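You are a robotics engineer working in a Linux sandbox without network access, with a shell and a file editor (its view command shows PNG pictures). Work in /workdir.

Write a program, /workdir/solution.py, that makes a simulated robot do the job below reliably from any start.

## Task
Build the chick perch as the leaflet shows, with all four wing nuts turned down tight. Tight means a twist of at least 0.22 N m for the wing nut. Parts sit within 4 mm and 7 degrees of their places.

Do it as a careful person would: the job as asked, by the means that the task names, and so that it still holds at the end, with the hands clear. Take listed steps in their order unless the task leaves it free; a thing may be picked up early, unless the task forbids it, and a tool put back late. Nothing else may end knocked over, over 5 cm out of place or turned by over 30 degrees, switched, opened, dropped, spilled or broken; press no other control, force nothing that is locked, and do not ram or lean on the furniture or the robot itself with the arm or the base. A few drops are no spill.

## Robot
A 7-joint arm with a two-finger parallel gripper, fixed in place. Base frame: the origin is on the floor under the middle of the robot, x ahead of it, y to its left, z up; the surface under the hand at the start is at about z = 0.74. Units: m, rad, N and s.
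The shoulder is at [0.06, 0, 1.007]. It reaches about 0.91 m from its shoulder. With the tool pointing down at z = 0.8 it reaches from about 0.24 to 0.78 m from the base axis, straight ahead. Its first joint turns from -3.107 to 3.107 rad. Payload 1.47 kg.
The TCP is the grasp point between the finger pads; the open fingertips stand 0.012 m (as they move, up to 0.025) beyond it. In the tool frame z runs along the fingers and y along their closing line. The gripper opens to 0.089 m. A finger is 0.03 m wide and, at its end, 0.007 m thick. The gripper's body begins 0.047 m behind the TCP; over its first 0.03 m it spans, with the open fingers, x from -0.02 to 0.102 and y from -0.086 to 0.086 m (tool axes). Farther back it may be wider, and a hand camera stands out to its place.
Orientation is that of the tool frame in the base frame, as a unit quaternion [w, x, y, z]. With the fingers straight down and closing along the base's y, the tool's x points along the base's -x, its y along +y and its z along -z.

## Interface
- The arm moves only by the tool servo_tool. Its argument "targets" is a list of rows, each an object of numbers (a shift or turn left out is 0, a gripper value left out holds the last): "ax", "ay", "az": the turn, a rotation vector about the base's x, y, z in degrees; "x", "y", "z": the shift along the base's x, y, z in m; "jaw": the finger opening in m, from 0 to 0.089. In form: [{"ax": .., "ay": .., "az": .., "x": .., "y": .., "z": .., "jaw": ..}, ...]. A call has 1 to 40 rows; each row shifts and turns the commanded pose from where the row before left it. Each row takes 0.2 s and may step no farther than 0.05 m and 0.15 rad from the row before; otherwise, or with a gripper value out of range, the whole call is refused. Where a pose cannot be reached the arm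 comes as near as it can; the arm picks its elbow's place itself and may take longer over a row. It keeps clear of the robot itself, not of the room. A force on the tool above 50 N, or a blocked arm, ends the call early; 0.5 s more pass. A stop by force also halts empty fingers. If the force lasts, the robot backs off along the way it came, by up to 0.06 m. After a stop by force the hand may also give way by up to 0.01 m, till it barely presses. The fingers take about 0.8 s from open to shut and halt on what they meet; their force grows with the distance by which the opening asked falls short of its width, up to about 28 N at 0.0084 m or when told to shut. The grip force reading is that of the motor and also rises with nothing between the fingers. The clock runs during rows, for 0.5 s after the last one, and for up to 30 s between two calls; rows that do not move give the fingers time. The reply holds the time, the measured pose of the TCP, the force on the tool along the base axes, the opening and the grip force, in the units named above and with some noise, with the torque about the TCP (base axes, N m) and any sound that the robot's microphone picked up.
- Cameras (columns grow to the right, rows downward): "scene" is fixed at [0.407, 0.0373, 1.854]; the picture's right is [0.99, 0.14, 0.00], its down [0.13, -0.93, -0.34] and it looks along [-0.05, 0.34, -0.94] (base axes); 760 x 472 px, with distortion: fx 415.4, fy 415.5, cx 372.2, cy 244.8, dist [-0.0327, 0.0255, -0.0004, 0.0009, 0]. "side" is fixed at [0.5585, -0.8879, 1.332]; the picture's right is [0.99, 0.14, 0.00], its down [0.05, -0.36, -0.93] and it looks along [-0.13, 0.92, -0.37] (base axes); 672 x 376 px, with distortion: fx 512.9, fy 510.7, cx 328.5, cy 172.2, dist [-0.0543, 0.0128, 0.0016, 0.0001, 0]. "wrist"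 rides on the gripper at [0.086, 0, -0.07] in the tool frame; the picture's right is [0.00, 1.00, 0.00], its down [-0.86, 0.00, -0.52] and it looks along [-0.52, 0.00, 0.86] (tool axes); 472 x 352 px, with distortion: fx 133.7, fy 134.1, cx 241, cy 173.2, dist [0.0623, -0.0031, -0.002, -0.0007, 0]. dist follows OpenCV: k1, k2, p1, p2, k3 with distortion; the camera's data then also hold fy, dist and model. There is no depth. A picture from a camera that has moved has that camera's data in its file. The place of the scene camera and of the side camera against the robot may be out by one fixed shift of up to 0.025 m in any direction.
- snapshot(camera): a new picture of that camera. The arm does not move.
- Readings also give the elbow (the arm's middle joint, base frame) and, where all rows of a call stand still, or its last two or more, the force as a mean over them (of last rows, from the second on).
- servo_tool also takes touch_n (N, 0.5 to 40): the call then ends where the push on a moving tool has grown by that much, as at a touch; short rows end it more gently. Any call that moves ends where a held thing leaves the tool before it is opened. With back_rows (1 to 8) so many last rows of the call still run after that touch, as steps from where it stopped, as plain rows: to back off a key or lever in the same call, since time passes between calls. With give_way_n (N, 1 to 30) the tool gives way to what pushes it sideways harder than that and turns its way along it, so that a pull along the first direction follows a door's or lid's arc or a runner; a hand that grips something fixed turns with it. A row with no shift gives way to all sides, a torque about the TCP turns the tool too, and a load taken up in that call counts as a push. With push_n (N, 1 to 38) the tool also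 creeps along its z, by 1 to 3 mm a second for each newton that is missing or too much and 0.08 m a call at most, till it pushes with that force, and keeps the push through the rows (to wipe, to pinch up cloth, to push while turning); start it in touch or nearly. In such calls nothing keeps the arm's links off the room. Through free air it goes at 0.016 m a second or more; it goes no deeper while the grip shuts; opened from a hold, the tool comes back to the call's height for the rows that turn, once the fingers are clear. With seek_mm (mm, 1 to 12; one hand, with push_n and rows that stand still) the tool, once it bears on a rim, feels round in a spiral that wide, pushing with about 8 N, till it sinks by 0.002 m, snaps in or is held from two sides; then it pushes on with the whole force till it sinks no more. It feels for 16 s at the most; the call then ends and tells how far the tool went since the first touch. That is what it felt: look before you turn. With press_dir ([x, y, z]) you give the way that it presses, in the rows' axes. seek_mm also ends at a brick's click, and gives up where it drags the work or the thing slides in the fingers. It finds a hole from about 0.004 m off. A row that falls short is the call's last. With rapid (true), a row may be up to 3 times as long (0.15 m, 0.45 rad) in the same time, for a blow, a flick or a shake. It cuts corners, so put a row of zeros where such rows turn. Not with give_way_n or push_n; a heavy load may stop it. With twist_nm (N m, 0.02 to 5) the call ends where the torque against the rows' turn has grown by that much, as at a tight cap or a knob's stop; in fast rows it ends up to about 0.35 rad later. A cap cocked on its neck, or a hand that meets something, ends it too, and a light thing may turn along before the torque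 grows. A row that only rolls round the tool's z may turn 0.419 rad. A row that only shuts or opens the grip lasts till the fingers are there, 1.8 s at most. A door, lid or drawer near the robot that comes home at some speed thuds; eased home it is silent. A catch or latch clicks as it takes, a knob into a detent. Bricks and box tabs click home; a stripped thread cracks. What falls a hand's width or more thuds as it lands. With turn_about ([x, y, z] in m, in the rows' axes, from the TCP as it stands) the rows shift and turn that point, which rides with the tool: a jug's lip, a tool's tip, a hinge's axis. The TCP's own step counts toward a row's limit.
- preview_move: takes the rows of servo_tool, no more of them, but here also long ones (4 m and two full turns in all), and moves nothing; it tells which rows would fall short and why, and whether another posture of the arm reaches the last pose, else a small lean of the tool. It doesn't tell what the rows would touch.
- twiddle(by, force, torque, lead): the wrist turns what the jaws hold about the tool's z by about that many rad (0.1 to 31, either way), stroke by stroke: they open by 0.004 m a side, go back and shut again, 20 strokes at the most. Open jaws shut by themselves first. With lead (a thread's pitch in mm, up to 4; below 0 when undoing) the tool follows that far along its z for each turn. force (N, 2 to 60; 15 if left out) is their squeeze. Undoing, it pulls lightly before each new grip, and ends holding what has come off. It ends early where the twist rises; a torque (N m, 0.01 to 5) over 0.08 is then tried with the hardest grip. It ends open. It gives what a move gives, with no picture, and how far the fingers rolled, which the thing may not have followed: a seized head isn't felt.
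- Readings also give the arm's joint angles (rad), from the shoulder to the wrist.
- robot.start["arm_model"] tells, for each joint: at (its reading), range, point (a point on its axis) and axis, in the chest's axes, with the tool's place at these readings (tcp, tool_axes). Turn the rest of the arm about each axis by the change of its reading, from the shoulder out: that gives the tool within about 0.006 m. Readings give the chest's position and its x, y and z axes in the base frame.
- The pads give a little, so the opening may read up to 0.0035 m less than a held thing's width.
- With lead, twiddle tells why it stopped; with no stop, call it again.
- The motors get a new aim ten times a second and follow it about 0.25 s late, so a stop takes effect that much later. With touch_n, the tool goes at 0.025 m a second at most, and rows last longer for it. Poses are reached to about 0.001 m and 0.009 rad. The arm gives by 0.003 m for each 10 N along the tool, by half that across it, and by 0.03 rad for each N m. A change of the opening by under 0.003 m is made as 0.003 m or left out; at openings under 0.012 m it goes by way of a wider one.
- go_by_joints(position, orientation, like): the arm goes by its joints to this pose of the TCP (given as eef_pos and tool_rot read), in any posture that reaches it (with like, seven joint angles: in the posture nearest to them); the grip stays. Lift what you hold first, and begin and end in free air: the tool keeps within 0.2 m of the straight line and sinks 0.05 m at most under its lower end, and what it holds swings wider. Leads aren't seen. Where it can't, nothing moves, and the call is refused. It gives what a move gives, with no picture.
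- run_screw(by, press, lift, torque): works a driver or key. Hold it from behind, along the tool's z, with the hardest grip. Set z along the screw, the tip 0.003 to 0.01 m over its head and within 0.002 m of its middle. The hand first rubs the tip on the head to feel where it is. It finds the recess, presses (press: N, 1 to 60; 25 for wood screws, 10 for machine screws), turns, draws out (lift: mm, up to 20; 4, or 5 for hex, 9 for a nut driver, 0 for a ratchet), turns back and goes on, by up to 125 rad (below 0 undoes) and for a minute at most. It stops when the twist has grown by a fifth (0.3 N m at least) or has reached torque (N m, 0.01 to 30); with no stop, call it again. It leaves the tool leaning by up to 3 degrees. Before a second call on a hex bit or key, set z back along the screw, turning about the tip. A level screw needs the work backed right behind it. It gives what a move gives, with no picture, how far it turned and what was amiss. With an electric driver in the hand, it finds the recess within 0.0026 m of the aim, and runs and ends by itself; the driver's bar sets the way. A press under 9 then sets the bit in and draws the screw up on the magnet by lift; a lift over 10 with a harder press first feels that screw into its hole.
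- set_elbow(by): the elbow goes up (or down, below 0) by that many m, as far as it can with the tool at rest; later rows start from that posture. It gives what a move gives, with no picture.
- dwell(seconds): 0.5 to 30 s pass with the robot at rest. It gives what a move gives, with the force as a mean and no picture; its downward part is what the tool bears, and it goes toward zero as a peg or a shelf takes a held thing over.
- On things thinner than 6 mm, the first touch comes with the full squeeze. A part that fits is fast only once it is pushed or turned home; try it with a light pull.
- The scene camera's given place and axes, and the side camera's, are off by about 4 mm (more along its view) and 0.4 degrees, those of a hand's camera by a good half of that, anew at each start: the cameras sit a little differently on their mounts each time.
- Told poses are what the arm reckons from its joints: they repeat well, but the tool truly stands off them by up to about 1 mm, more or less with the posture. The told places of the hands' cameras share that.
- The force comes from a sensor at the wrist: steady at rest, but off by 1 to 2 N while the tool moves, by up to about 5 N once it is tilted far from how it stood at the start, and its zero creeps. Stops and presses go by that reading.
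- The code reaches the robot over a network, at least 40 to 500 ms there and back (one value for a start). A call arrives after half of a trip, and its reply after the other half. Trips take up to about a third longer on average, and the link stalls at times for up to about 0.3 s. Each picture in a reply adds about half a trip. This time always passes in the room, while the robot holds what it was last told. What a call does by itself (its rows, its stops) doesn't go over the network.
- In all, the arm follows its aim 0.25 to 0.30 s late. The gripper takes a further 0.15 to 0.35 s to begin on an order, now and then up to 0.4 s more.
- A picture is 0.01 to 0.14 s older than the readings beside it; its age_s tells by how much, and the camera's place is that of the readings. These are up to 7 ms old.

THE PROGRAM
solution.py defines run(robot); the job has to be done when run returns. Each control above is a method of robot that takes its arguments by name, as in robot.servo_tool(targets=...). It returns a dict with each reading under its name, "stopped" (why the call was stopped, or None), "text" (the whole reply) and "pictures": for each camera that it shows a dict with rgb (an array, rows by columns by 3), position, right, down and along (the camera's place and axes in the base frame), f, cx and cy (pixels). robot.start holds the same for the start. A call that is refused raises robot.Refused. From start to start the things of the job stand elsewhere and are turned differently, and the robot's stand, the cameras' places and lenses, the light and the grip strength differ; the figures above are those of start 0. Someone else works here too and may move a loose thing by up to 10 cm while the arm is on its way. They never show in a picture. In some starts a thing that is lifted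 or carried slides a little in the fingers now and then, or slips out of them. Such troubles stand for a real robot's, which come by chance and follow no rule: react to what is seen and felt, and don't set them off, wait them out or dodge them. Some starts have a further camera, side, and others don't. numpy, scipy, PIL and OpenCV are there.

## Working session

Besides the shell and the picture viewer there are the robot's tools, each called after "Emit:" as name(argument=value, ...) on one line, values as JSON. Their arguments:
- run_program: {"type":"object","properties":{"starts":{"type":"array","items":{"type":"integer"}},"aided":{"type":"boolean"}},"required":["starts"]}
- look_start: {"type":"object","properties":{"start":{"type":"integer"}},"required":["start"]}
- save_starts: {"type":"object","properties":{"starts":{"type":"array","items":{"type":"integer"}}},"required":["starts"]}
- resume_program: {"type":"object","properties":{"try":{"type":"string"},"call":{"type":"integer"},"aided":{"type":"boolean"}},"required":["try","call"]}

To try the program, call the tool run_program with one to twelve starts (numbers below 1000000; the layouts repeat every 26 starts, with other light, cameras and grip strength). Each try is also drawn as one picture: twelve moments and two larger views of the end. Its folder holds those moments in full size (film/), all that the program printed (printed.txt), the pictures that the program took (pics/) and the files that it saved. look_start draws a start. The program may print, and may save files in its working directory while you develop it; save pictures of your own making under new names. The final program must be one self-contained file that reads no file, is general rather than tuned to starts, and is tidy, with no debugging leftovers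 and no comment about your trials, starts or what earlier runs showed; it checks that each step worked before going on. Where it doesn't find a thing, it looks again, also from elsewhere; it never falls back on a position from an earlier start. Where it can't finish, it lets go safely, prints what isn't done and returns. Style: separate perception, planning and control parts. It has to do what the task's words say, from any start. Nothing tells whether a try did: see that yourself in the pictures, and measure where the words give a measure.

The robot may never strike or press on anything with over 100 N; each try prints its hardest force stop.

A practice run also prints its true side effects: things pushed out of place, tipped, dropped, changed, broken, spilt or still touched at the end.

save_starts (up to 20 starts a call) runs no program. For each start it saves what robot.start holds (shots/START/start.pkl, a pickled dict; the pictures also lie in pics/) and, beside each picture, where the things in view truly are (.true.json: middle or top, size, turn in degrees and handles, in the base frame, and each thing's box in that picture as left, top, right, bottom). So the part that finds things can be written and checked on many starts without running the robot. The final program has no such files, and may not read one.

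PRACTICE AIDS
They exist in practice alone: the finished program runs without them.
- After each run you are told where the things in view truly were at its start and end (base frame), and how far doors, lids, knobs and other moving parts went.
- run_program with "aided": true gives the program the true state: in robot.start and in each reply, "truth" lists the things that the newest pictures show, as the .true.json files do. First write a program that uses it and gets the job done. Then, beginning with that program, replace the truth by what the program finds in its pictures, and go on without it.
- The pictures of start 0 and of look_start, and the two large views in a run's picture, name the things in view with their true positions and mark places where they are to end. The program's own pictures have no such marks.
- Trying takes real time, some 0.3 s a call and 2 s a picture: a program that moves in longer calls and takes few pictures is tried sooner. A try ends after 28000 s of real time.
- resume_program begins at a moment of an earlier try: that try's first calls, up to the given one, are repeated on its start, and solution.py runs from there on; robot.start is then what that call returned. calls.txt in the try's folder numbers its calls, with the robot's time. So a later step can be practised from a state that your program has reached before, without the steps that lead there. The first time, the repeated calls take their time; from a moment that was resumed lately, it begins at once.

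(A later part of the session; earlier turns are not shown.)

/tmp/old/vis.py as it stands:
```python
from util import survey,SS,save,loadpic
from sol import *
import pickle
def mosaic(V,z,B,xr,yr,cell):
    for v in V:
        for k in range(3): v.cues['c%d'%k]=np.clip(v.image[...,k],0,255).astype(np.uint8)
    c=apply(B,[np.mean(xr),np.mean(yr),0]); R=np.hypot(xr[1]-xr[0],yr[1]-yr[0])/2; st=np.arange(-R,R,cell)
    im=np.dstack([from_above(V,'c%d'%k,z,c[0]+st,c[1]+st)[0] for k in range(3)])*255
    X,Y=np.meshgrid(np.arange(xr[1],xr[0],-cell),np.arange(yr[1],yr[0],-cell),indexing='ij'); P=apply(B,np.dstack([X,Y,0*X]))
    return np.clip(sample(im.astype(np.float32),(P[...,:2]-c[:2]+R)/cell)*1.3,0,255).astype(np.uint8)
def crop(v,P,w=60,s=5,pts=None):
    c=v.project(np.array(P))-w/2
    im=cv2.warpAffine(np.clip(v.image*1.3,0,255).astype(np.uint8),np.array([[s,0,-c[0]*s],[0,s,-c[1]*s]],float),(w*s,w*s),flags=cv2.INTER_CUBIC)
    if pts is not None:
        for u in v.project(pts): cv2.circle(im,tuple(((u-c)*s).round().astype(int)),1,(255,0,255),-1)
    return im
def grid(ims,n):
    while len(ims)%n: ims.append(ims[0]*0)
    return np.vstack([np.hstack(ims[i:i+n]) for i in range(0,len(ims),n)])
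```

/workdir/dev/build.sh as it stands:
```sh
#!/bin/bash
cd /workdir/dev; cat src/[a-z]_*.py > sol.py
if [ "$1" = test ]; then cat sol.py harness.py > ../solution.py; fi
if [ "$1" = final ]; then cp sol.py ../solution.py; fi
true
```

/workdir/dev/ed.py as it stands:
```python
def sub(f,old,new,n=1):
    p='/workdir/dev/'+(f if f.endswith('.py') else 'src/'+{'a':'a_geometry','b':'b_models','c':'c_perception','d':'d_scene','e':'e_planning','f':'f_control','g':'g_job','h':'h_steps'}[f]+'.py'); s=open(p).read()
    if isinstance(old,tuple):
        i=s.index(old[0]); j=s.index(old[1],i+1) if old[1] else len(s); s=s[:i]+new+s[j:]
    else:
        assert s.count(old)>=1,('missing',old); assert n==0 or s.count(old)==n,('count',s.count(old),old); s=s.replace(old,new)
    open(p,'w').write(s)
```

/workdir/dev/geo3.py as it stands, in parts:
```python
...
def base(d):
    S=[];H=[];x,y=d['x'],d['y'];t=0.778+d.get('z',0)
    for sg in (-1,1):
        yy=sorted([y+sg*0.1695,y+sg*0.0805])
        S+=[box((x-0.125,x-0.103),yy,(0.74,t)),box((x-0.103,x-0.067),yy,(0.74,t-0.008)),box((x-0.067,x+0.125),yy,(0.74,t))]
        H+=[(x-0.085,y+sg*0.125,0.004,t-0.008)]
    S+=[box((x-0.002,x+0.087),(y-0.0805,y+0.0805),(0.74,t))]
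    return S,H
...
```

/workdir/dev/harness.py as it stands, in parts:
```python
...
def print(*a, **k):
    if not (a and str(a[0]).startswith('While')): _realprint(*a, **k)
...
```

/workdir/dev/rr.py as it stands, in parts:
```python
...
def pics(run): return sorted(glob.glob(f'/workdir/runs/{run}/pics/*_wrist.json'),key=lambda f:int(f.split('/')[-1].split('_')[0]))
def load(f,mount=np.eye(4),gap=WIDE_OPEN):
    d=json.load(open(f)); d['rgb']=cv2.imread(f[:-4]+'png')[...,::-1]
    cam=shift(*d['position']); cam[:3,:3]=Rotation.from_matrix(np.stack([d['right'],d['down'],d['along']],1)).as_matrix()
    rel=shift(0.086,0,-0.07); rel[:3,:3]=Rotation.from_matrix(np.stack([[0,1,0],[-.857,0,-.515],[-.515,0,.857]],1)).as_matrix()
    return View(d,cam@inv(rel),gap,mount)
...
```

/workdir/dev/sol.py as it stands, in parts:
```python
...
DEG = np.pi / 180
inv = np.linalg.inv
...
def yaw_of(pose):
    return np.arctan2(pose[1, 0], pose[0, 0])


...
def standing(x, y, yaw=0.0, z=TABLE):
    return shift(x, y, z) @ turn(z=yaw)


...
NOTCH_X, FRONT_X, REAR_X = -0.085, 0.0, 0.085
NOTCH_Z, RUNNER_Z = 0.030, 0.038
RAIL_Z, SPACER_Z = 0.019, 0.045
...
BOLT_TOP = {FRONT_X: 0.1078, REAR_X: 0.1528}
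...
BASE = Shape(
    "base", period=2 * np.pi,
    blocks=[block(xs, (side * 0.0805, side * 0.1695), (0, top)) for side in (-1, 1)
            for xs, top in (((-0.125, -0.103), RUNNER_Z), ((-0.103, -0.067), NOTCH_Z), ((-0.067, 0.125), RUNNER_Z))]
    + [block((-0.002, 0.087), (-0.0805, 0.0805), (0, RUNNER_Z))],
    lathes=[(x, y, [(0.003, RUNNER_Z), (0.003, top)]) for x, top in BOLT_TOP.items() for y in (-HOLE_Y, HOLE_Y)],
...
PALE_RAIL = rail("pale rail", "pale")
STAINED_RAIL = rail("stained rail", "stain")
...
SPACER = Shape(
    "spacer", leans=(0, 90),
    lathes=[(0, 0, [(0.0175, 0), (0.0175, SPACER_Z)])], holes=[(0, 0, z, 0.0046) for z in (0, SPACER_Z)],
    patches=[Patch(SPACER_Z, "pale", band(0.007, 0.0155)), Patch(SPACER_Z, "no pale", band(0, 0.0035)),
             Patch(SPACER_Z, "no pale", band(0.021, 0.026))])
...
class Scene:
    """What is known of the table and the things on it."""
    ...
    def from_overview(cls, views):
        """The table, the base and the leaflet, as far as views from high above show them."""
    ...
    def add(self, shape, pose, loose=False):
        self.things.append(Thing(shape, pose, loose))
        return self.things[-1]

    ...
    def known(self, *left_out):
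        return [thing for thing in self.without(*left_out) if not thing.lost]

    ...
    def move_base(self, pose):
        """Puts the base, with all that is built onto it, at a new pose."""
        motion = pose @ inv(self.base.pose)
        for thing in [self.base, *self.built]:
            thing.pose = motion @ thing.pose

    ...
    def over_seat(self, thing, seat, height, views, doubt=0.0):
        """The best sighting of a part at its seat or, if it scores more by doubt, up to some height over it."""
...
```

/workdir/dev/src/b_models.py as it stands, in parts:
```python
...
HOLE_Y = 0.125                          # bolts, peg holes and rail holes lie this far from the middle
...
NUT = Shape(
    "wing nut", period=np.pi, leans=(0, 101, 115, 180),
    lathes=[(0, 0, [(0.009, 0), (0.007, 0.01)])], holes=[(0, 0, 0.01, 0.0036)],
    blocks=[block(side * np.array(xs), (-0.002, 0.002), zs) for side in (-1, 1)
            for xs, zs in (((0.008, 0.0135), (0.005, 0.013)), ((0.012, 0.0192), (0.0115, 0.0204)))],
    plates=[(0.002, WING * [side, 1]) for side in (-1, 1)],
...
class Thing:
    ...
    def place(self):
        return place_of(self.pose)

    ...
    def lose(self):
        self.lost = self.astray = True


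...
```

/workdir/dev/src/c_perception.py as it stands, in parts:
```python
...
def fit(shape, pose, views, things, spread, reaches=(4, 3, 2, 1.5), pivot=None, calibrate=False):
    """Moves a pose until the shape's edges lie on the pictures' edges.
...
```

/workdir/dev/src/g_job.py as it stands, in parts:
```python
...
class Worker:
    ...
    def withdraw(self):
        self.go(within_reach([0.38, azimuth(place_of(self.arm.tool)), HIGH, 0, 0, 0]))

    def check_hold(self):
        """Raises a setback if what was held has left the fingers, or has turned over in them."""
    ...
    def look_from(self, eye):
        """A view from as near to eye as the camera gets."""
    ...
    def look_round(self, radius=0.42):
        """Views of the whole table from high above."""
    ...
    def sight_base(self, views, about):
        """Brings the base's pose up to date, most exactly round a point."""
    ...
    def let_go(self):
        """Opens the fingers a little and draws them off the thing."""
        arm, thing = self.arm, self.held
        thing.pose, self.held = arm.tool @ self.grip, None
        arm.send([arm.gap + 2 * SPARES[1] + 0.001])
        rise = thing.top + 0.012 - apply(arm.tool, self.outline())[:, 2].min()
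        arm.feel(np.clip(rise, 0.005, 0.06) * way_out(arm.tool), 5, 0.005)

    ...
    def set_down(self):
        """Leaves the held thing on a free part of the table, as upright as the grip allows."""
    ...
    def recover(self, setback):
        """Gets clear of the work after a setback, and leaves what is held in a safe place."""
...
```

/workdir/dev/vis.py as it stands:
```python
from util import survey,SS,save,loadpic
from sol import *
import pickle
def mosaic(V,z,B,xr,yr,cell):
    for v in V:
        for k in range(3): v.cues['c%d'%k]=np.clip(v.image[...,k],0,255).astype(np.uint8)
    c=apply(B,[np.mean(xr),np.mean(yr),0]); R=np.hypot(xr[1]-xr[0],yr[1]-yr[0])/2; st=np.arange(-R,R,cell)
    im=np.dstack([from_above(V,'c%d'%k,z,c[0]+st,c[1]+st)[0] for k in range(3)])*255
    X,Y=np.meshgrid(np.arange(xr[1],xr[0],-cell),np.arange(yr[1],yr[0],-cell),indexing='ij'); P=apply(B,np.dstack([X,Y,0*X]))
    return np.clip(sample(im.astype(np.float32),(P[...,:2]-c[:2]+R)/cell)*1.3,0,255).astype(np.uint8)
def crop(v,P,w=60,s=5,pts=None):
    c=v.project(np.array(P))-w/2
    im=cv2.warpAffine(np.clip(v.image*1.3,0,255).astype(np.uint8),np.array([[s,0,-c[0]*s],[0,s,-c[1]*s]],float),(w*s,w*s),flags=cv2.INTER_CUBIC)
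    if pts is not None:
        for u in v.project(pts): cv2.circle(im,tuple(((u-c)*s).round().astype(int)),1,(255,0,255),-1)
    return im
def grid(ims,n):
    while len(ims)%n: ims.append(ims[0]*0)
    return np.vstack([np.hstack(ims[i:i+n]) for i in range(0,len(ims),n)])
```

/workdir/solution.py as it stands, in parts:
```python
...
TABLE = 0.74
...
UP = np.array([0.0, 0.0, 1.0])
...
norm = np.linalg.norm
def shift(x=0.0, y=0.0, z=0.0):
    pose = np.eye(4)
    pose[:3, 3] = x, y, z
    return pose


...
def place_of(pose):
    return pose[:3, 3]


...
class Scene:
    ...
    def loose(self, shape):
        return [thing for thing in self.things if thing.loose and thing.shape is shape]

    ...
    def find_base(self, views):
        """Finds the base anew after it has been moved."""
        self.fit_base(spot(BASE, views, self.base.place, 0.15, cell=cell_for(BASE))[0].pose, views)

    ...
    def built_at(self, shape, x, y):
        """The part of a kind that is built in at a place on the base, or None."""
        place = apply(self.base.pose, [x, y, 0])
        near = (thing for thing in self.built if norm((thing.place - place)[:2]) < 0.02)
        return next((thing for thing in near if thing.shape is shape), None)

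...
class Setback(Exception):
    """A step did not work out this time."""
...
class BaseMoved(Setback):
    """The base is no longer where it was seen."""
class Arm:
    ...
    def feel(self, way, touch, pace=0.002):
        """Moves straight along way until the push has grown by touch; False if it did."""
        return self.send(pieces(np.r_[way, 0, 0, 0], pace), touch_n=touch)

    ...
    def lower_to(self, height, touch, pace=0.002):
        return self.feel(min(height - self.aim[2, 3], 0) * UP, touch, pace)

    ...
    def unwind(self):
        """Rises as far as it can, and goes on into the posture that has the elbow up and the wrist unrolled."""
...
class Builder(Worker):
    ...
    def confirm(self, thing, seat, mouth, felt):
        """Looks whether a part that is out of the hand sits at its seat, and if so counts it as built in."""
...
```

```bash
cd /workdir/runs/068_start590; sed -n '396,450p;478,520p' calls.txt | awk '{printf "%s@%.0f%s ",$1,$2,($4=="servo_tool"?"":substr($4,1,4))}'; echo; python3 - <<'E'
import glob,json,cv2,numpy as np
fs=sorted(glob.glob('pics/*_wrist.png'),key=lambda f:int(f.split('/')[-1].split('_')[0]))
ims=[]
for i in (107,108,109,110,111,112,113,114,127,129,130,131):
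    im=cv2.imread(fs[i])[0:270,30:450].copy(); cv2.putText(im,str(i),(2,20),0,0.7,(0,255,255),2); ims.append(im)
cv2.imwrite('/workdir/v/a.png',np.vstack([np.hstack(ims[i:i+3]) for i in range(0,12,3)]))
E
cd /workdir/dev; sed -n '/^def clear_above/,/^def viewpoint/p' src/e_planning.py | head -120; tail -32 src/h_steps.py
```

```text
396@863 397@865 398@866 399@876 400@877 401@878set_ 402@878snap 403@881 404@882set_ 405@884 406@884snap 407@885 408@886 409@888 410@889 411@893 412@894 413@896 414@897 415@903 416@904 417@905go_b 418@907 419@912 420@912snap 421@916 422@919 423@924 424@924 425@926go_b 426@934 427@935set_ 428@936snap 429@938 430@941 431@942set_ 432@942snap 433@943 434@946 435@947 436@949 437@958 438@959 439@959snap 440@962 441@972 442@974 443@974snap 444@978 445@979 446@981 447@987 448@988 449@989go_b 450@993 478@1051snap 479@1053 480@1058 481@1058snap 482@1059 483@1063 484@1064 485@1066 486@1067 487@1068 488@1072 489@1074 490@1075 491@1077 492@1082 493@1083 494@1084go_b 495@1086 496@1093 497@1093snap 498@1095 499@1098 500@1098snap 501@1099 502@1102 503@1103 504@1105 505@1114 506@1119 507@1120set_ 508@1120snap 509@1123 510@1133 511@1136 512@1138set_ 513@1138snap 514@1141 515@1142 516@1144 517@1150 518@1151 519@1152go_b 520@1158 
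def clear_above(tool, points, things):
    """The tool pose, raised as far as it takes for the points on it to be clear."""
    for rise in np.arange(0, 0.2, 0.01):
        raised = within_reach(to_polar(shift(z=rise) @ tool))
        if room(raised, points, things) > 0.01:
            break
    return raised


def crowding(clearance):
    return 3 * (max(0.0, ROOMY - clearance) / ROOMY) ** 2


def width_between(pads, thing, breadth):
    """How wide a thing is in a strip of some breadth; pads is the pose of the middle between the fingertips."""
    points = apply(inv(pads) @ thing.pose, thing.shape.skin)
    return 2 * np.abs(points[(abs(points[:, 0]) < breadth / 2) & (points[:, 2] < 0.001), 1]).max(initial=0.0)


def postures(thing, holds):
    """Cost and pose of the pads for each way of holding that the arm reaches, and their pose once they have closed."""
    for rank, hold in enumerate(holds):
        for side, twist, tilt, (skew, lean), *choices in product(
                hold.sides, hold.twists, hold.tilts, hold.skews,
                *map(enumerate, (hold.depths, hold.offsets, hold.stations))):
            ranks, (depth, offset, station) = zip(*choices)
            aim = thing.pose @ shift(z=hold.height) @ turn(x=side * DEG) @ turn(z=twist * DEG) @ shift(station)
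            within = shift(-offset, 0, depth)
            pads = aim @ hand_down((0, 0, 0), skew * DEG, tilt * DEG) @ turn(x=lean * DEG) @ within
            if abs(pads[2, 1]) < 0.6 and pads[2, 2] < -0.55 and in_reach(pads @ shift(z=-0.024)):
                angles = min(abs(tilt), 45) + abs(skew) + 2 * abs(lean) + np.arccos(-pads[2, 2]) / DEG
                cost = angles / 40 + 2 * abs(pads[2, 1]) + 0.4 * (rank + sum(ranks)) + 0.1 * abs(to_polar(pads)[3])
                yield cost, pads, aim @ hand_down((0, 0, 0), 0, tilt * DEG) @ within


def grasps(thing, holds, things):
    """The clear ways to take a thing that have not failed yet, the best first."""
    ready = []
    for index, (cost, pads, square) in enumerate(sorted(postures(thing, holds), key=lambda posture: posture[0])):
        while ready and ready[0][0] <= cost:
            yield heappop(ready)[2]
        width = round(width_between(square, thing, 0.03), 4)
        back = shift(z=-fingertip(width))
        tool = pads @ back
        if any(norm(tool - failed) < 0.3 for failed in thing.shunned):
            continue
        if (shut := room(tool, hand_skin(round(width, 3)), things)) < TIGHT:
            continue
        stages = (0.0, 0.03) if abs(tool[2, 1]) < 0.12 else (0.0, 0.015, 0.03)
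        for spare in SPARES:
            opening = round(width_between(pads, thing, 0.04) + 2 * spare, 3)
            if opening > WIDE_OPEN:
                continue
            clearance = min(room(shift(*out * way_out(tool)) @ tool, hand_skin(opening), things) for out in stages)
            if clearance > TIGHT:
                total = cost + crowding(min(spare, clearance, 2 * shut))
                grasp = Grasp(tool, opening, inv(square @ back) @ thing.pose, width, total)
                heappush(ready, (total, (index, spare), grasp))
    while ready:
        yield heappop(ready)[2]


def seating(grip, width, seats, things, rise=0.03):
    """Of the poses that a held thing may take from some height above, the one that suits the hand best, or None."""
    options = []
    for seat in seats:
        tool = seat @ inv(grip)
        if tool[2, 2] < -0.55 and in_reach(tool) and in_reach(shift(z=rise) @ tool):
            clearance = room(tool, hand_skin(min(round(width + 2 * SPARES[1], 3), WIDE_OPEN)), things)
            if clearance > TIGHT:
                options.append((crowding(clearance / 2) + 0.1 * abs(to_polar(tool)[3]), len(options), seat))
    return min(options)[2] if options else None


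def transfer(options, seats, things, rise=0.03):
    """The first of the grasps from which their thing can also be put onto one of the seats, or None."""
    tried = set()
    for grasp in options:
        kind = tuple(np.round(grasp.grip[:3, 2:] if len(seats) > 4 else grasp.grip[:3], 3).ravel())
        if kind not in tried and seating(grasp.grip, grasp.width, seats, things, rise) is not None:
            return grasp
        tried.add(kind)
    return None


def direct_grasp(thing, seats, things, rise):
    """The best grasp for building a thing in as it stands, or None."""
    if thing.lost or lean_of(thing.pose) > (4 if thing.shape is not PEG else 35) * DEG:
        return None
    return transfer(grasps(thing, HOLDS[thing.shape], things), seats, things, rise)


def resting_poses(shape, spot):
    """For each lean at which a thing may be let go, the most upright first, its poses on a spot of the table.

    One that stays lying gets its top towards the robot, from where it is the easiest to stand up.
    """
    for lean in RELEASES[shape]:
        poses = []
        for twist, side in product(ALONG if shape in RAILS else ALL_ROUND, {lean, -lean}):
            pose = spot @ turn(z=twist * DEG) @ turn(x=side * DEG) @ shift(*-shape.middle)
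            if shape in RAILS or lean < RIGHTING or pose[:3, 2] @ away_at(place_of(spot)) < 0.05:
                poses.append(shift(z=TABLE - apply(pose, shape.skin)[:, 2].min()) @ pose)
        yield poses


def rough_grasp(thing, spot, things):
    """The grasp with which a thing can be left the most upright on a spot, or None."""
    choices = list(resting_poses(thing.shape, spot))
    for seats, options in zip(choices, tee(grasps(thing, ROUGH_HOLDS[thing.shape], things), len(choices))):
        if (grasp := transfer(options, seats, things)) is not None:
            return grasp
    return None


def elbow_room(points, tops):
    """The room that the hand has, as far as it matters, to lean any way round some points among the tops of things."""
    rises = tops[:, 2] - points[:, 2].min()
    return (norm(points[:, None, :2] - tops[:, :2], axis=2) - 0.8 * rises)[:, rises > 0.005].min(initial=0.07)

                ((REAR_X, 0, "first rear"), (FRONT_X, 0, "front"), (REAR_X, 1, "second rear")), sides):
            yield f"put the {name} {hand} spacer on its bolt", partial(self.set_spacer, x, side, level)
        for x, level, name in rows:
            yield f"put the {name} stained rail on its bolts", partial(self.hang_rail, x, level)
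        for (x, level, name), (side, hand) in product(rows, sides):
            yield f"turn the {name} {hand} wing nut down tight", partial(self.screw_nut, x, side, level)
        yield "put the cup in the front rail", partial(self.plug, CUP, FRONT_X, 1, ALONG + ACROSS)
        yield "put the mirror in the rear rail", partial(self.plug, MIRROR, REAR_X, 2, (-90,))

    def attempt(self, name, step):
        """Tries a step several times, telling the operator of each setback; False if it never works."""
        for _ in range(ATTEMPTS):
            try:
                step()
                return True
            except Setback as setback:
                print(f"While trying to {name}, {setback}.")
                self.recover(setback)
        return False


def run(robot):
    builder = Builder(robot)
    steps = list(builder.steps())
    for index, (name, step) in enumerate(steps):
        if not builder.attempt(name, step):
            print("Stopped. Not done: " + "; ".join(undone for undone, _ in steps[index:]) + ".")
            break
    else:
        print("The chick perch is built.")
    with suppress(Setback):
        builder.withdraw()
```

View /workdir/v/a.png

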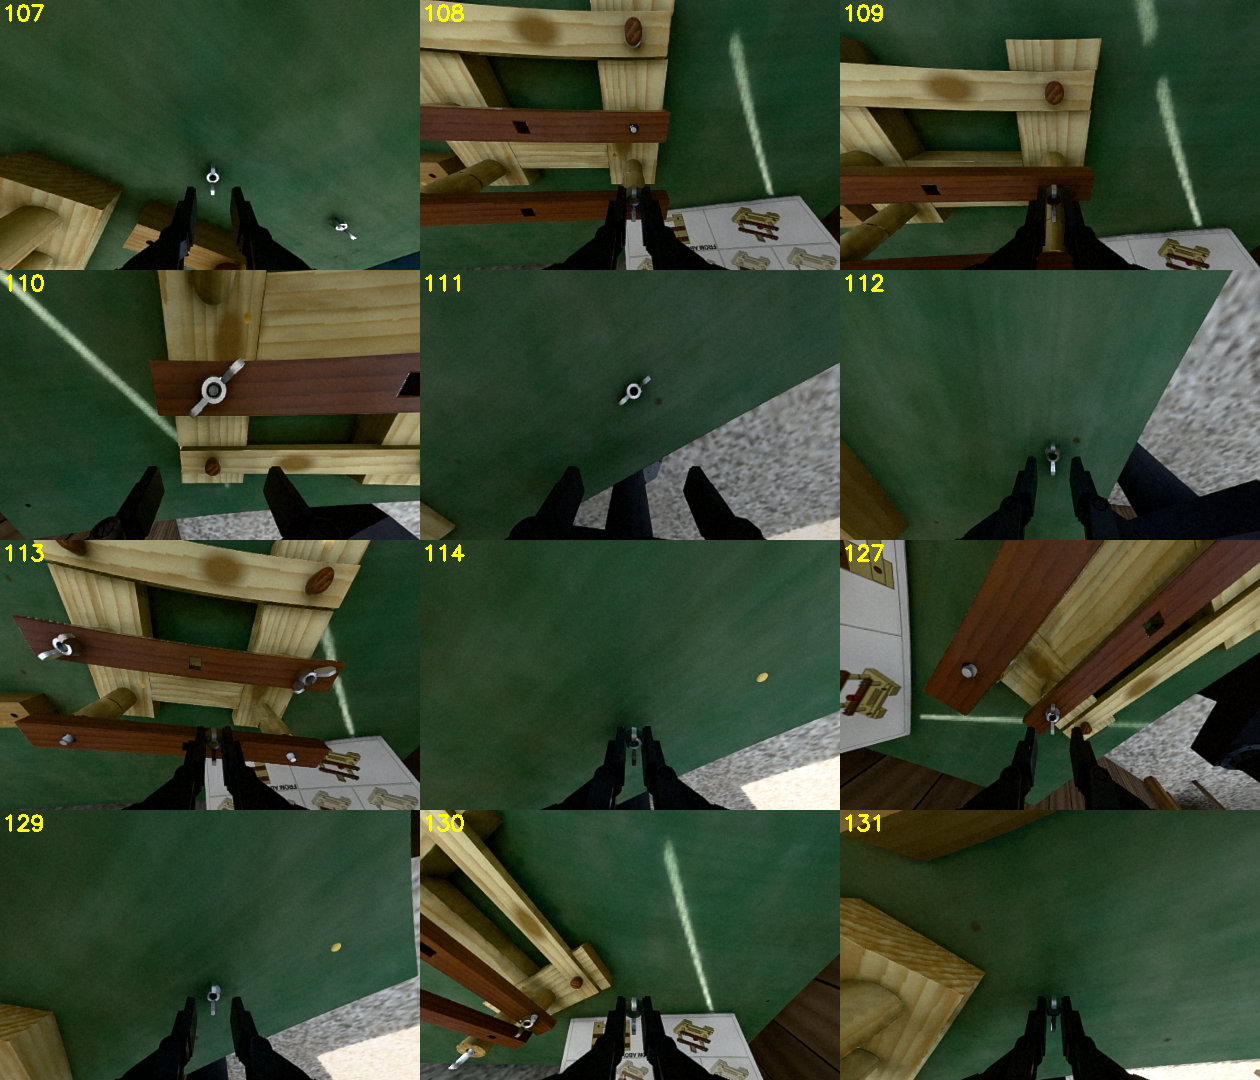

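```bash
cd /workdir/dev; cp -r src src_bak16; cp /workdir/solution.py final_v2.py; sed -n 1,30p src/g_job.py; grep -n "BaseMoved\|met something" src/*.py; cat > e1.py <<'E'
from ed import sub
sub('f','''class BaseMoved(Setback):
    """The base is no longer where it was seen."""
''','''class Upset(Setback):
    """The base is, or after a knock may be, no longer where it was seen."""
''')
sub('f','raise Setback("the arm has met something")','raise Upset("the arm has met something")')
sub('g','raise Setback("the arm has met something")','raise Upset("the arm has met something")')
sub('g','raise BaseMoved(','raise Upset(')
sub('g',('    def recover(self, setback):',None),'''    def recover(self, setback):
        """Gets clear of the work after a setback, and leaves what is held in a safe place.

        A thing that does not come up freely has caught on the work, and is let go where it is.
        """
        arm, caught = self.arm, False
        with suppress(Setback):
            lifted = arm.feel(0.04 * UP, 6, 0.004)
            caught = arm.force[2] < (-6 if lifted else -3)
            self.check_hold()
            if self.held and not caught:
                self.set_down()
        if thing := self.held:
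            with suppress(Setback):
                arm.lower_to(TABLE, 3, 0.004)
                self.let_go()
            thing.lose()
        with suppress(Setback):
            self.withdraw()
            arm.unwind()
            if (base := self.scene.base) and (thing or caught or isinstance(setback, Upset)):
                self.scene.find_base(self.look_round())
                self.sight_base([self.look_from(base.place + 0.25 * UP)], base.place)
''')
sub('h','''    def run_down(self, foot):''','''    def nut_on(self, bolt):
        """The nut that sits on a bolt, or None; one that went astray there may have taken the thread all the same."""
        top = self.scene.base.pose @ bolt
        for nut in self.scene.loose(NUT):
            if nut.astray and norm((nut.place - place_of(top))[:2]) < 0.05:
                self.look_from(place_of(top) + 0.13 * UP)
                with suppress(Setback):
                    self.confirm(nut, shift(z=-0.003) @ top, 0.0, felt=False)
                break
        return self.scene.built_at(NUT, *place_of(bolt)[:2])

    def run_down(self, foot):''')
sub('h','''        nut = self.scene.built_at(NUT, x, side * HOLE_Y)
''','''        nut = self.nut_on(bolt)
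''')
E
python3 e1.py && ./build.sh final && awk 'length>120' /workdir/solution.py | wc -l; grep -n "BaseMoved" src/*.py harness.py; grep -n "^class Thing" -A32 src/b_models.py; sed -n '406,416p' ../runs/068_start590/calls.txt | tr '\n' ';'
```

```text
# ======================================================================================
# The job
# ======================================================================================

SURE, LIKELY = 0.33, 0.15               # scores of a search that end a hunt at once, and that will do at its end
SEARCHES = 45                           # after so many, a lost thing is only looked for where it was last seen
BASE_MATCH = 0.45


class Worker:
    """Finds, fetches and carries parts; what it holds rides on the tool at self.grip."""

    def __init__(self, robot):
        self.arm, self.scene = Arm(robot), Scene()
        self.held, self.grip, self.width = None, None, None
        self.survey_heights = cycle((0.26, 0.32, 0.23))
        self.searches = 0

    # ---------------------------------------------------------------- moving

    def outline(self):
        """Points on the hand and on what it holds, in the tool frame."""
        hand = hand_skin(round(self.arm.gap, 3))
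        return np.vstack([hand, apply(self.grip, self.held.shape.skin)]) if self.held else hand

    def obstacles(self):
        return self.scene.without(self.held)

src/f_control.py:20:class BaseMoved(Setback):
src/f_control.py:103:            raise Setback("the arm has met something")
src/g_job.py:41:                raise Setback("the arm has met something")
src/g_job.py:194:            raise BaseMoved("the base has moved")
src/g_job.py:231:            return f"the hand met something on its way to the {name}"
src/g_job.py:343:            if isinstance(setback, BaseMoved):
0
256:class Thing:
257-    """One thing in the room. It is loose until it has been built in."""
258-
259-    def __init__(self, shape, pose, loose=False):
260-        self.shape, self.pose, self.loose = shape, pose, loose
261-        self.lost = False               # its pose is only a guess
262-        self.astray = False             # it has been lost at some time, or has not gone to its seat
263-        self.tries = 0                  # how often it has been chosen
264-        self.shunned = []               # tool poses at which taking it has failed
265-        self.leads = {}                 # for each try since it was last held, where the hunt for it has ended
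266-
267-    @property
268-    def place(self):
269-        return place_of(self.pose)
270-
271-    @property
272-    def middle(self):
273-        return apply(self.pose, self.shape.middle)
274-
275-    @property
276-    def top(self):
277-        return apply(self.pose, self.shape.skin)[:, 2].max()
278-
279-    def lose(self):
280-        self.lost = self.astray = True
281-
282-
283-def distances(points, things, far=0.03, grounded=True):
284-    """For each point, up to far, the distance to the nearest thing; if grounded, what stands reaches to the table."""
285-    least = np.full(len(points), far)
286-    for thing in things:
287-        local = apply(inv(thing.pose), points)
288-        upright = grounded and thing.pose[2, 2] > 0.98
406 883.8 s snapshot;407 885.1 s servo_tool;408 886.4 s servo_tool;409 887.7 s servo_tool;410 889.0 s servo_tool;411 893.0 s servo_tool;412 894.2 s servo_tool;413 895.5 s servo_tool;414 897.4 s servo_tool;415 903.1 s servo_tool;416 904.0 s servo_tool;
```

```bash
cd /workdir/dev; cat > r5.py <<'E'
from rr import *
F=pics('068_start590')
views=[load(f) for f in F[1:7]]; s=Scene.from_overview(views)
close=[load(f) for f in F[7:16]]
pose,score=fit(BASE,s.base.pose,close,[],(0.01,0.01,0.001,0,0,0.05),(5,4,3,2,1.5,1.5),calibrate=True)
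s.move_base(pose); mount=inv(close[0].told)@close[0].camera; B=s.base.pose
print('base',s.base.place.round(4),round(yaw_of(B)/DEG,2))
s.add(PALE_RAIL,B@standing(NOTCH_X,0,90*DEG,NOTCH_Z))
for x,l in((FRONT_X,1),(REAR_X,2)):
    s.add(STAINED_RAIL,B@standing(x,0,90*DEG,RUNNER_Z+l*SPACER_Z))
    for side in(-1,1):
        for k in range(l): s.add(SPACER,B@shift(x,side*HOLE_Y,RUNNER_Z+k*SPACER_Z))
nut=s.add(NUT,B@shift(FRONT_X,HOLE_Y,BOLT_TOP[FRONT_X]),True); nut.lose()
s.find_base([load(f,mount) for f in F[115:121]]); print('refound',s.base.place.round(4),round(yaw_of(s.base.pose)/DEG,2))
V=[load(F[i],mount) for i in (121,123,124,125,126)]
p,sc=fit(BASE,s.base.pose,V,s.known(s.base),(0.002,0.002,0.0006,0,0,0.012)); s.move_base(p); print('close',s.base.place.round(4),round(yaw_of(p)/DEG,2),round(sc,2))
for name,b in(('nut',shift(FRONT_X,HOLE_Y,BOLT_TOP[FRONT_X])),('bare',shift(REAR_X,HOLE_Y,BOLT_TOP[REAR_X]))):
    seat=shift(z=-0.003)@s.base.pose@b
    for pair in((0,1),(0,2),(4,3)):
        p,sc=s.over_seat(nut,seat,0.0,[V[i] for i in pair]); print(name,pair,round(sc,2),((place_of(p)-place_of(seat))*1000).round(1))
E
OMP_NUM_THREADS=1 python3 r5.py
```

```text
base [0.2931 0.4344 0.7399] 45.03
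refound [0.2157 0.5048 0.74  ] 37.76
close [0.2159 0.5043 0.7399] 37.84 0.8
nut (0, 1) 0.5 [-0.2 -0.1 -0.3]
nut (0, 2) 0.67 [ 0.1 -0.3  2.6]
nut (4, 3) 0.75 [-0.4 -0.   1.6]
bare (0, 1) 0.3 [0.6 0.9 1.6]
bare (0, 2) 0.3 [0.6 0.9 1.6]
bare (4, 3) 0.18 [ 1.1  0.2 -0. ]
```

Emit:
run_program(starts=[616,617,595,596,597,598,599,600])

```text
start 616: the program ran to its end; ended at 1496 s after 735 calls; force stops 0; side effects: none; picture: runs/069_start616/film.png
truly, at the start (base frame, m): pale rail middle [0.123, 0.607, 0.749], turned 36.0 degrees; stained rail middle [-0.036, 0.757, 0.749], turned 56.0 degrees; stained rail middle [0.031, 0.647, 0.749], turned 45.0 degrees; round spacer middle [0.394, 0.199, 0.762], turned 82.0 degrees; round spacer middle [0.267, 0.236, 0.762], turned -134.0 degrees; round spacer middle [0.641, 0.046, 0.762], turned -129.0 degrees; round spacer middle [0.512, 0.216, 0.762], turned -46.0 degrees; round spacer middle [0.475, 0.318, 0.762], turned 179.0 degrees; round spacer middle [0.555, 0.47, 0.762], turned 147.0 degrees; wooden peg middle [0.477, 0.505, 0.767], turned 120.0 degrees; wooden peg middle [0.57, 0.108, 0.767], turned 46.0 degrees; treat cup middle [0.612, 0.258, 0.784], turned -45.0 degrees; small mirror middle [0.665, 0.205, 0.806], turned 45.0 degrees; wing nut middle [0.46, 0.083, 0.75], turned -38.0 degrees; wing nut middle [0.541, 0.176, 0.75], turned -157.0 degrees; wing nut middle [0.617, 0.403, 0.75], turned 79.0 degrees
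truly, at the end (base frame, m): pale rail middle [0.235, 0.378, 0.779], turned 135.0 degrees; stained rail middle [0.355, 0.499, 0.877], turned -45.0 degrees; stained rail middle [0.295, 0.439, 0.832], turned 135.0 degrees; round spacer middle [0.443, 0.41, 0.8], turned 87.0 degrees; round spacer middle [0.384, 0.35, 0.8], turned -104.0 degrees; round spacer middle [0.444, 0.41, 0.845], turned -86.0 degrees; round spacer middle [0.206, 0.527, 0.8], turned 0.0 degrees; round spacer middle [0.267, 0.585, 0.845], turned -105.0 degrees; round spacer middle [0.267, 0.586, 0.8], turned -172.0 degrees; wooden peg middle [0.147, 0.466, 0.779], turned 164.0 degrees; wooden peg middle [0.323, 0.289, 0.779], turned 74.0 degrees; treat cup middle [0.294, 0.439, 0.846], turned 45.0 degrees; small mirror middle [0.355, 0.499, 0.913], turned -45.0 degrees; wing nut middle [0.443, 0.409, 0.897], turned 171.0 degrees; wing nut middle [0.383, 0.349, 0.852], turned -5.0 degrees; wing nut middle [0.206, 0.526, 0.852], turned -160.0 degrees
While trying to turn the front right wing nut down tight, the wing nut slipped out of the fingers.
The chick perch is built.

start 617: the program ran to its end; ended at 1226 s after 534 calls; force stops 0; side effects: none; picture: runs/069_start617/film.png
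truly, at the start (base frame, m): pale rail middle [0.455, 0.287, 0.749], turned -5.0 degrees; stained rail middle [0.481, 0.37, 0.749], turned -4.0 degrees; stained rail middle [0.468, 0.487, 0.749], turned -176.0 degrees; round spacer middle [0.491, -0.309, 0.762], turned -100.0 degrees; round spacer middle [0.307, -0.292, 0.762], turned 35.0 degrees; round spacer middle [0.404, -0.298, 0.762], turned -154.0 degrees; round spacer middle [0.641, -0.235, 0.762], turned 161.0 degrees; round spacer middle [0.288, -0.192, 0.762], turned -160.0 degrees; round spacer middle [0.456, -0.402, 0.762], turned 77.0 degrees; wooden peg middle [0.327, -0.371, 0.767], turned -79.0 degrees; wooden peg middle [0.646, 0.041, 0.767], turned -26.0 degrees; treat cup middle [0.565, -0.3, 0.784], turned -90.0 degrees; small mirror middle [0.565, -0.375, 0.806], turned 0.0 degrees; wing nut middle [0.373, -0.236, 0.75], turned 61.0 degrees; wing nut middle [0.391, -0.168, 0.75], turned 63.0 degrees; wing nut middle [0.297, 0.036, 0.75], turned -169.0 degrees
truly, at the end (base frame, m): pale rail middle [0.38, 0.05, 0.779], turned 90.0 degrees; stained rail middle [0.466, 0.051, 0.832], turned 90.0 degrees; stained rail middle [0.55, 0.051, 0.877], turned -90.0 degrees; round spacer middle [0.551, 0.176, 0.845], turned -70.0 degrees; round spacer middle [0.466, -0.074, 0.8], turned 51.0 degrees; round spacer middle [0.551, 0.176, 0.8], turned -84.0 degrees; round spacer middle [0.551, -0.074, 0.845], turned 160.0 degrees; round spacer middle [0.466, 0.176, 0.8], turned -85.0 degrees; round spacer middle [0.551, -0.074, 0.8], turned 109.0 degrees; wooden peg middle [0.381, 0.175, 0.779], turned 10.0 degrees; wooden peg middle [0.381, -0.074, 0.779], turned -42.0 degrees; treat cup middle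 [0.466, 0.051, 0.846], turned 0.0 degrees; small mirror middle [0.551, 0.051, 0.913], turned -90.0 degrees; wing nut middle [0.551, -0.074, 0.897], turned -64.0 degrees; wing nut middle [0.55, 0.176, 0.897], turned -36.0 degrees; wing nut middle [0.466, -0.074, 0.852], turned -65.0 degrees
The chick perch is built.

start 595: the program ran to its end; ended at 1277 s after 583 calls; force stops 0; side effects: none; picture: runs/069_start595/film.png
truly, at the start (base frame, m): pale rail middle [0.131, 0.659, 0.749], turned 48.0 degrees; stained rail middle [0.107, 0.735, 0.749], turned -139.0 degrees; stained rail middle [0.002, 0.784, 0.749], turned 35.0 degrees; round spacer middle [0.502, 0.226, 0.762], turned 134.0 degrees; round spacer middle [0.436, 0.117, 0.762], turned 32.0 degrees; round spacer middle [0.392, 0.186, 0.762], turned 116.0 degrees; round spacer middle [0.561, 0.287, 0.762], turned -172.0 degrees; round spacer middle [0.407, 0.262, 0.762], turned -103.0 degrees; round spacer middle [0.551, 0.168, 0.762], turned -73.0 degrees; wooden peg middle [0.69, 0.188, 0.767], turned -123.0 degrees; wooden peg middle [0.524, 0.088, 0.767], turned 167.0 degrees; treat cup middle [0.612, 0.329, 0.784], turned -45.0 degrees; small mirror middle [0.665, 0.276, 0.806], turned 45.0 degrees; wing nut middle [0.48, 0.273, 0.75], turned 47.0 degrees; wing nut middle [0.754, 0.307, 0.75], turned -29.0 degrees; wing nut middle [0.474, 0.634, 0.75], turned -145.0 degrees
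truly, at the end (base frame, m): pale rail middle [0.234, 0.446, 0.779], turned 135.0 degrees; stained rail middle [0.293, 0.506, 0.832], turned 135.0 degrees; stained rail middle [0.354, 0.565, 0.877], turned 135.0 degrees; round spacer middle [0.266, 0.655, 0.8], turned -168.0 degrees; round spacer middle [0.206, 0.595, 0.8], turned 92.0 degrees; round spacer middle [0.382, 0.417, 0.8], turned 161.0 degrees; round spacer middle [0.442, 0.477, 0.8], turned -150.0 degrees; round spacer middle [0.266, 0.654, 0.845], turned -59.0 degrees; round spacer middle [0.443, 0.477, 0.845], turned -43.0 degrees; wooden peg middle [0.322, 0.357, 0.779], turned -80.0 degrees; wooden peg middle [0.145, 0.534, 0.779], turned -133.0 degrees; treat cup middle [0.293, 0.506, 0.846], turned 45.0 degrees; small mirror middle [0.354, 0.565, 0.913], turned -45.0 degrees; wing nut middle [0.382, 0.417, 0.852], turned 175.0 degrees; wing nut middle [0.442, 0.477, 0.897], turned 163.0 degrees; wing nut middle [0.266, 0.654, 0.897], turned 17.0 degrees
The chick perch is built.

start 596: the program ran to its end; ended at 1300 s after 568 calls; force stops 0; side effects: none; picture: runs/069_start596/film.png
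truly, at the start (base frame, m): pale rail middle [0.472, 0.335, 0.749], turned 4.0 degrees; stained rail middle [0.441, 0.403, 0.749], turned 1.0 degrees; stained rail middle [0.497, 0.508, 0.749], turned -17.0 degrees; round spacer middle [0.34, -0.376, 0.762], turned -23.0 degrees; round spacer middle [0.464, -0.378, 0.762], turned -20.0 degrees; round spacer middle [0.402, -0.171, 0.762], turned 67.0 degrees; round spacer middle [0.279, -0.236, 0.762], turned 81.0 degrees; round spacer middle [0.694, -0.26, 0.762], turned -7.0 degrees; round spacer middle [0.468, -0.161, 0.762], turned -77.0 degrees; wooden peg middle [0.691, -0.101, 0.767], turned 154.0 degrees; wooden peg middle [0.522, -0.137, 0.767], turned 40.0 degrees; treat cup middle [0.565, -0.25, 0.784], turned -90.0 degrees; small mirror middle [0.565, -0.325, 0.806], turned 0.0 degrees; wing nut middle [0.646, -0.334, 0.75], turned 29.0 degrees; wing nut middle [0.693, -0.387, 0.75], turned -170.0 degrees; wing nut middle [0.303, -0.03, 0.75], turned 142.0 degrees
truly, at the end (base frame, m): pale rail middle [0.381, 0.1, 0.779], turned 90.0 degrees; stained rail middle [0.466, 0.099, 0.832], turned 90.0 degrees; stained rail middle [0.551, 0.098, 0.877], turned 90.0 degrees; round spacer middle [0.551, -0.026, 0.845], turned 43.0 degrees; round spacer middle [0.551, -0.027, 0.8], turned 20.0 degrees; round spacer middle [0.465, -0.026, 0.8], turned 67.0 degrees; round spacer middle [0.552, 0.224, 0.8], turned 158.0 degrees; round spacer middle [0.552, 0.224, 0.845], turned 38.0 degrees; round spacer middle [0.466, 0.223, 0.8], turned -33.0 degrees; wooden peg middle [0.381, -0.026, 0.779], turned 168.0 degrees; wooden peg middle [0.382, 0.224, 0.779], turned 76.0 degrees; treat cup middle [0.466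, 0.099, 0.846], turned 0.0 degrees; small mirror middle [0.551, 0.098, 0.913], turned -90.0 degrees; wing nut middle [0.55, -0.026, 0.897], turned 117.0 degrees; wing nut middle [0.551, 0.224, 0.897], turned -45.0 degrees; wing nut middle [0.465, -0.026, 0.852], turned -61.0 degrees
While trying to turn the rear left wing nut down tight, the wing nut slipped out of the fingers.
The chick perch is built.

start 597: the program ran to its end; ended at 1307 s after 578 calls; force stops 0; side effects: none; picture: runs/069_start597/film.png
truly, at the start (base frame, m): pale rail middle [0.179, 0.541, 0.749], turned 46.0 degrees; stained rail middle [0.107, 0.604, 0.749], turned 42.0 degrees; stained rail middle [0.027, 0.685, 0.749], turned 25.0 degrees; round spacer middle [0.411, 0.166, 0.762], turned 162.0 degrees; round spacer middle [0.454, 0.106, 0.762], turned -112.0 degrees; round spacer middle [0.77, 0.286, 0.762], turned 49.0 degrees; round spacer middle [0.195, 0.297, 0.762], turned 1.0 degrees; round spacer middle [0.499, 0.015, 0.762], turned 178.0 degrees; round spacer middle [0.695, 0.321, 0.762], turned -76.0 degrees; wooden peg middle [0.577, 0.424, 0.767], turned -97.0 degrees; wooden peg middle [0.485, 0.263, 0.767], turned -115.0 degrees; treat cup middle [0.647, 0.223, 0.784], turned -45.0 degrees; small mirror middle [0.7, 0.17, 0.806], turned 45.0 degrees; wing nut middle [0.571, 0.237, 0.75], turned -26.0 degrees; wing nut middle [0.626, 0.072, 0.75], turned -62.0 degrees; wing nut middle [0.538, 0.198, 0.75], turned 89.0 degrees
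truly, at the end (base frame, m): pale rail middle [0.268, 0.339, 0.779], turned 135.0 degrees; stained rail middle [0.328, 0.399, 0.832], turned 135.0 degrees; stained rail middle [0.388, 0.459, 0.877], turned 135.0 degrees; round spacer middle [0.24, 0.488, 0.8], turned -152.0 degrees; round spacer middle [0.477, 0.371, 0.8], turned -88.0 degrees; round spacer middle [0.299, 0.548, 0.845], turned 95.0 degrees; round spacer middle [0.477, 0.371, 0.845], turned -14.0 degrees; round spacer middle [0.3, 0.546, 0.8], turned -125.0 degrees; round spacer middle [0.417, 0.311, 0.8], turned -61.0 degrees; wooden peg middle [0.18, 0.427, 0.779], turned -58.0 degrees; wooden peg middle [0.357, 0.25, 0.779], turned -101.0 degrees; treat cup middle [0.328, 0.4, 0.846], turned 45.0 degrees; small mirror middle [0.388, 0.458, 0.913], turned -45.0 degrees; wing nut middle [0.3, 0.547, 0.897], turned -172.0 degrees; wing nut middle [0.24, 0.487, 0.852], turned -170.0 degrees; wing nut middle [0.416, 0.31, 0.852], turned 160.0 degrees
The chick perch is built.

start 598: the program ran to its end; ended at 1763 s after 747 calls; force stops 0; side effects: none; picture: runs/069_start598/film.png
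truly, at the start (base frame, m): pale rail middle [0.161, 0.561, 0.749], turned 41.0 degrees; stained rail middle [0.104, 0.603, 0.749], turned 42.0 degrees; stained rail middle [0.052, 0.699, 0.749], turned 42.0 degrees; round spacer middle [0.64, 0.353, 0.762], turned -178.0 degrees; round spacer middle [0.514, -0.016, 0.762], turned -54.0 degrees; round spacer middle [0.703, 0.064, 0.762], turned -164.0 degrees; round spacer middle [0.253, 0.224, 0.762], turned 76.0 degrees; round spacer middle [0.586, 0.162, 0.762], turned 90.0 degrees; round spacer middle [0.475, 0.137, 0.762], turned 125.0 degrees; wooden peg middle [0.519, 0.324, 0.765], turned 5.0 degrees; wooden peg middle [0.608, 0.061, 0.767], turned -56.0 degrees; treat cup middle [0.647, 0.223, 0.784], turned -45.0 degrees; small mirror middle [0.7, 0.17, 0.806], turned 45.0 degrees; wing nut middle [0.415, 0.187, 0.75], turned -114.0 degrees; wing nut middle [0.661, 0.126, 0.75], turned -28.0 degrees; wing nut middle [0.39, 0.123, 0.75], turned -88.0 degrees
truly, at the end (base frame, m): pale rail middle [0.268, 0.34, 0.779], turned 135.0 degrees; stained rail middle [0.329, 0.399, 0.832], turned 135.0 degrees; stained rail middle [0.389, 0.459, 0.877], turned 135.0 degrees; round spacer middle [0.477, 0.37, 0.8], turned -161.0 degrees; round spacer middle [0.302, 0.548, 0.8], turned 23.0 degrees; round spacer middle [0.477, 0.37, 0.845], turned -120.0 degrees; round spacer middle [0.241, 0.488, 0.8], turned 114.0 degrees; round spacer middle [0.302, 0.549, 0.845], turned 109.0 degrees; round spacer middle [0.418, 0.311, 0.8], turned 124.0 degrees; wooden peg middle [0.181, 0.429, 0.779], turned 90.0 degrees; wooden peg middle [0.357, 0.251, 0.779], turned -14.0 degrees; treat cup middle [0.329, 0.399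, 0.846], turned 45.0 degrees; small mirror middle [0.389, 0.459, 0.913], turned -45.0 degrees; wing nut middle [0.241, 0.488, 0.852], turned -167.0 degrees; wing nut middle [0.477, 0.37, 0.897], turned 166.0 degrees; wing nut middle [0.417, 0.31, 0.852], turned -9.0 degrees
While trying to put the first rear left spacer on its bolt, the spacer slipped out of the fingers.
The chick perch is built.

start 599: the program ran to its end; ended at 1617 s after 685 calls; force stops 0; side effects: none; picture: runs/069_start599/film.png
truly, at the start (base frame, m): pale rail middle [0.523, 0.379, 0.749], turned -5.0 degrees; stained rail middle [0.466, 0.452, 0.749], turned -2.0 degrees; stained rail middle [0.466, 0.592, 0.749], turned -168.0 degrees; round spacer middle [0.37, -0.092, 0.762], turned 99.0 degrees; round spacer middle [0.69, -0.259, 0.762], turned -168.0 degrees; round spacer middle [0.335, -0.308, 0.762], turned 122.0 degrees; round spacer middle [0.457, -0.224, 0.762], turned -41.0 degrees; round spacer middle [0.666, -0.335, 0.762], turned -70.0 degrees; round spacer middle [0.67, -0.179, 0.762], turned -126.0 degrees; wooden peg middle [0.533, -0.123, 0.77], turned -156.0 degrees; wooden peg middle [0.374, -0.219, 0.767], turned 104.0 degrees; treat cup middle [0.565, -0.2, 0.784], turned -90.0 degrees; small mirror middle [0.565, -0.275, 0.806], turned 0.0 degrees; wing nut middle [0.465, -0.099, 0.75], turned 95.0 degrees; wing nut middle [0.631, -0.265, 0.75], turned 91.0 degrees; wing nut middle [0.29, 0.043, 0.75], turned -53.0 degrees
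truly, at the end (base frame, m): pale rail middle [0.379, 0.153, 0.779], turned 89.0 degrees; stained rail middle [0.465, 0.153, 0.832], turned 90.0 degrees; stained rail middle [0.548, 0.152, 0.877], turned 90.0 degrees; round spacer middle [0.464, 0.028, 0.8], turned 143.0 degrees; round spacer middle [0.549, 0.028, 0.845], turned -153.0 degrees; round spacer middle [0.465, 0.278, 0.8], turned -163.0 degrees; round spacer middle [0.55, 0.278, 0.845], turned -16.0 degrees; round spacer middle [0.549, 0.027, 0.8], turned -48.0 degrees; round spacer middle [0.55, 0.277, 0.8], turned -80.0 degrees; wooden peg middle [0.378, 0.028, 0.779], turned -160.0 degrees; wooden peg middle [0.38, 0.278, 0.779], turned -180.0 degrees; treat cup middle [0.465, 0.153, 0.846], turned 0.0 degrees; small mirror middle [0.549, 0.152, 0.913], turned -90.0 degrees; wing nut middle [0.465, 0.278, 0.852], turned -29.0 degrees; wing nut middle [0.548, 0.027, 0.897], turned -54.0 degrees; wing nut middle [0.463, 0.028, 0.852], turned 110.0 degrees
While trying to lay the pale rail in the notches, the pale rail slipped out of the fingers.
While trying to lay the pale rail in the notches, the pale rail slipped out of the fingers.
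The chick perch is built.

start 600: the program ran to its end; ended at 1358 s after 535 calls; force stops 0; side effects: none; picture: runs/069_start600/film.png
truly, at the start (base frame, m): pale rail middle [0.154, 0.6, 0.749], turned 46.0 degrees; stained rail middle [0.092, 0.653, 0.749], turned 37.0 degrees; stained rail middle [0.005, 0.741, 0.749], turned -133.0 degrees; round spacer middle [0.504, 0.098, 0.762], turned -56.0 degrees; round spacer middle [0.697, 0.083, 0.762], turned 48.0 degrees; round spacer middle [0.36, 0.191, 0.762], turned 48.0 degrees; round spacer middle [0.434, 0.114, 0.762], turned -122.0 degrees; round spacer middle [0.277, 0.201, 0.762], turned -34.0 degrees; round spacer middle [0.515, -0.003, 0.762], turned 143.0 degrees; wooden peg middle [0.707, 0.139, 0.767], turned -46.0 degrees; wooden peg middle [0.585, 0.348, 0.767], turned -29.0 degrees; treat cup middle [0.612, 0.258, 0.784], turned -45.0 degrees; small mirror middle [0.665, 0.205, 0.806], turned 45.0 degrees; wing nut middle [0.596, 0.056, 0.75], turned -107.0 degrees; wing nut middle [0.563, 0.191, 0.75], turned -32.0 degrees; wing nut middle [0.515, 0.267, 0.75], turned 78.0 degrees
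truly, at the end (base frame, m): pale rail middle [0.234, 0.377, 0.779], turned 135.0 degrees; stained rail middle [0.295, 0.436, 0.832], turned 135.0 degrees; stained rail middle [0.356, 0.495, 0.877], turned 135.0 degrees; round spacer middle [0.443, 0.407, 0.845], turned -28.0 degrees; round spacer middle [0.267, 0.585, 0.845], turned 122.0 degrees; round spacer middle [0.206, 0.526, 0.8], turned 90.0 degrees; round spacer middle [0.266, 0.585, 0.8], turned -53.0 degrees; round spacer middle [0.382, 0.347, 0.8], turned -3.0 degrees; round spacer middle [0.442, 0.406, 0.8], turned -179.0 degrees; wooden peg middle [0.322, 0.287, 0.779], turned -17.0 degrees; wooden peg middle [0.146, 0.466, 0.779], turned 0.0 degrees; treat cup middle [0.295, 0.437, 0.846], turned 44.0 degrees; small mirror middle [0.356, 0.496, 0.913], turned -46.0 degrees; wing nut middle [0.442, 0.407, 0.897], turned -8.0 degrees; wing nut middle [0.267, 0.585, 0.897], turned -164.0 degrees; wing nut middle [0.206, 0.525, 0.852], turned -160.0 degrees
The chick perch is built.
```

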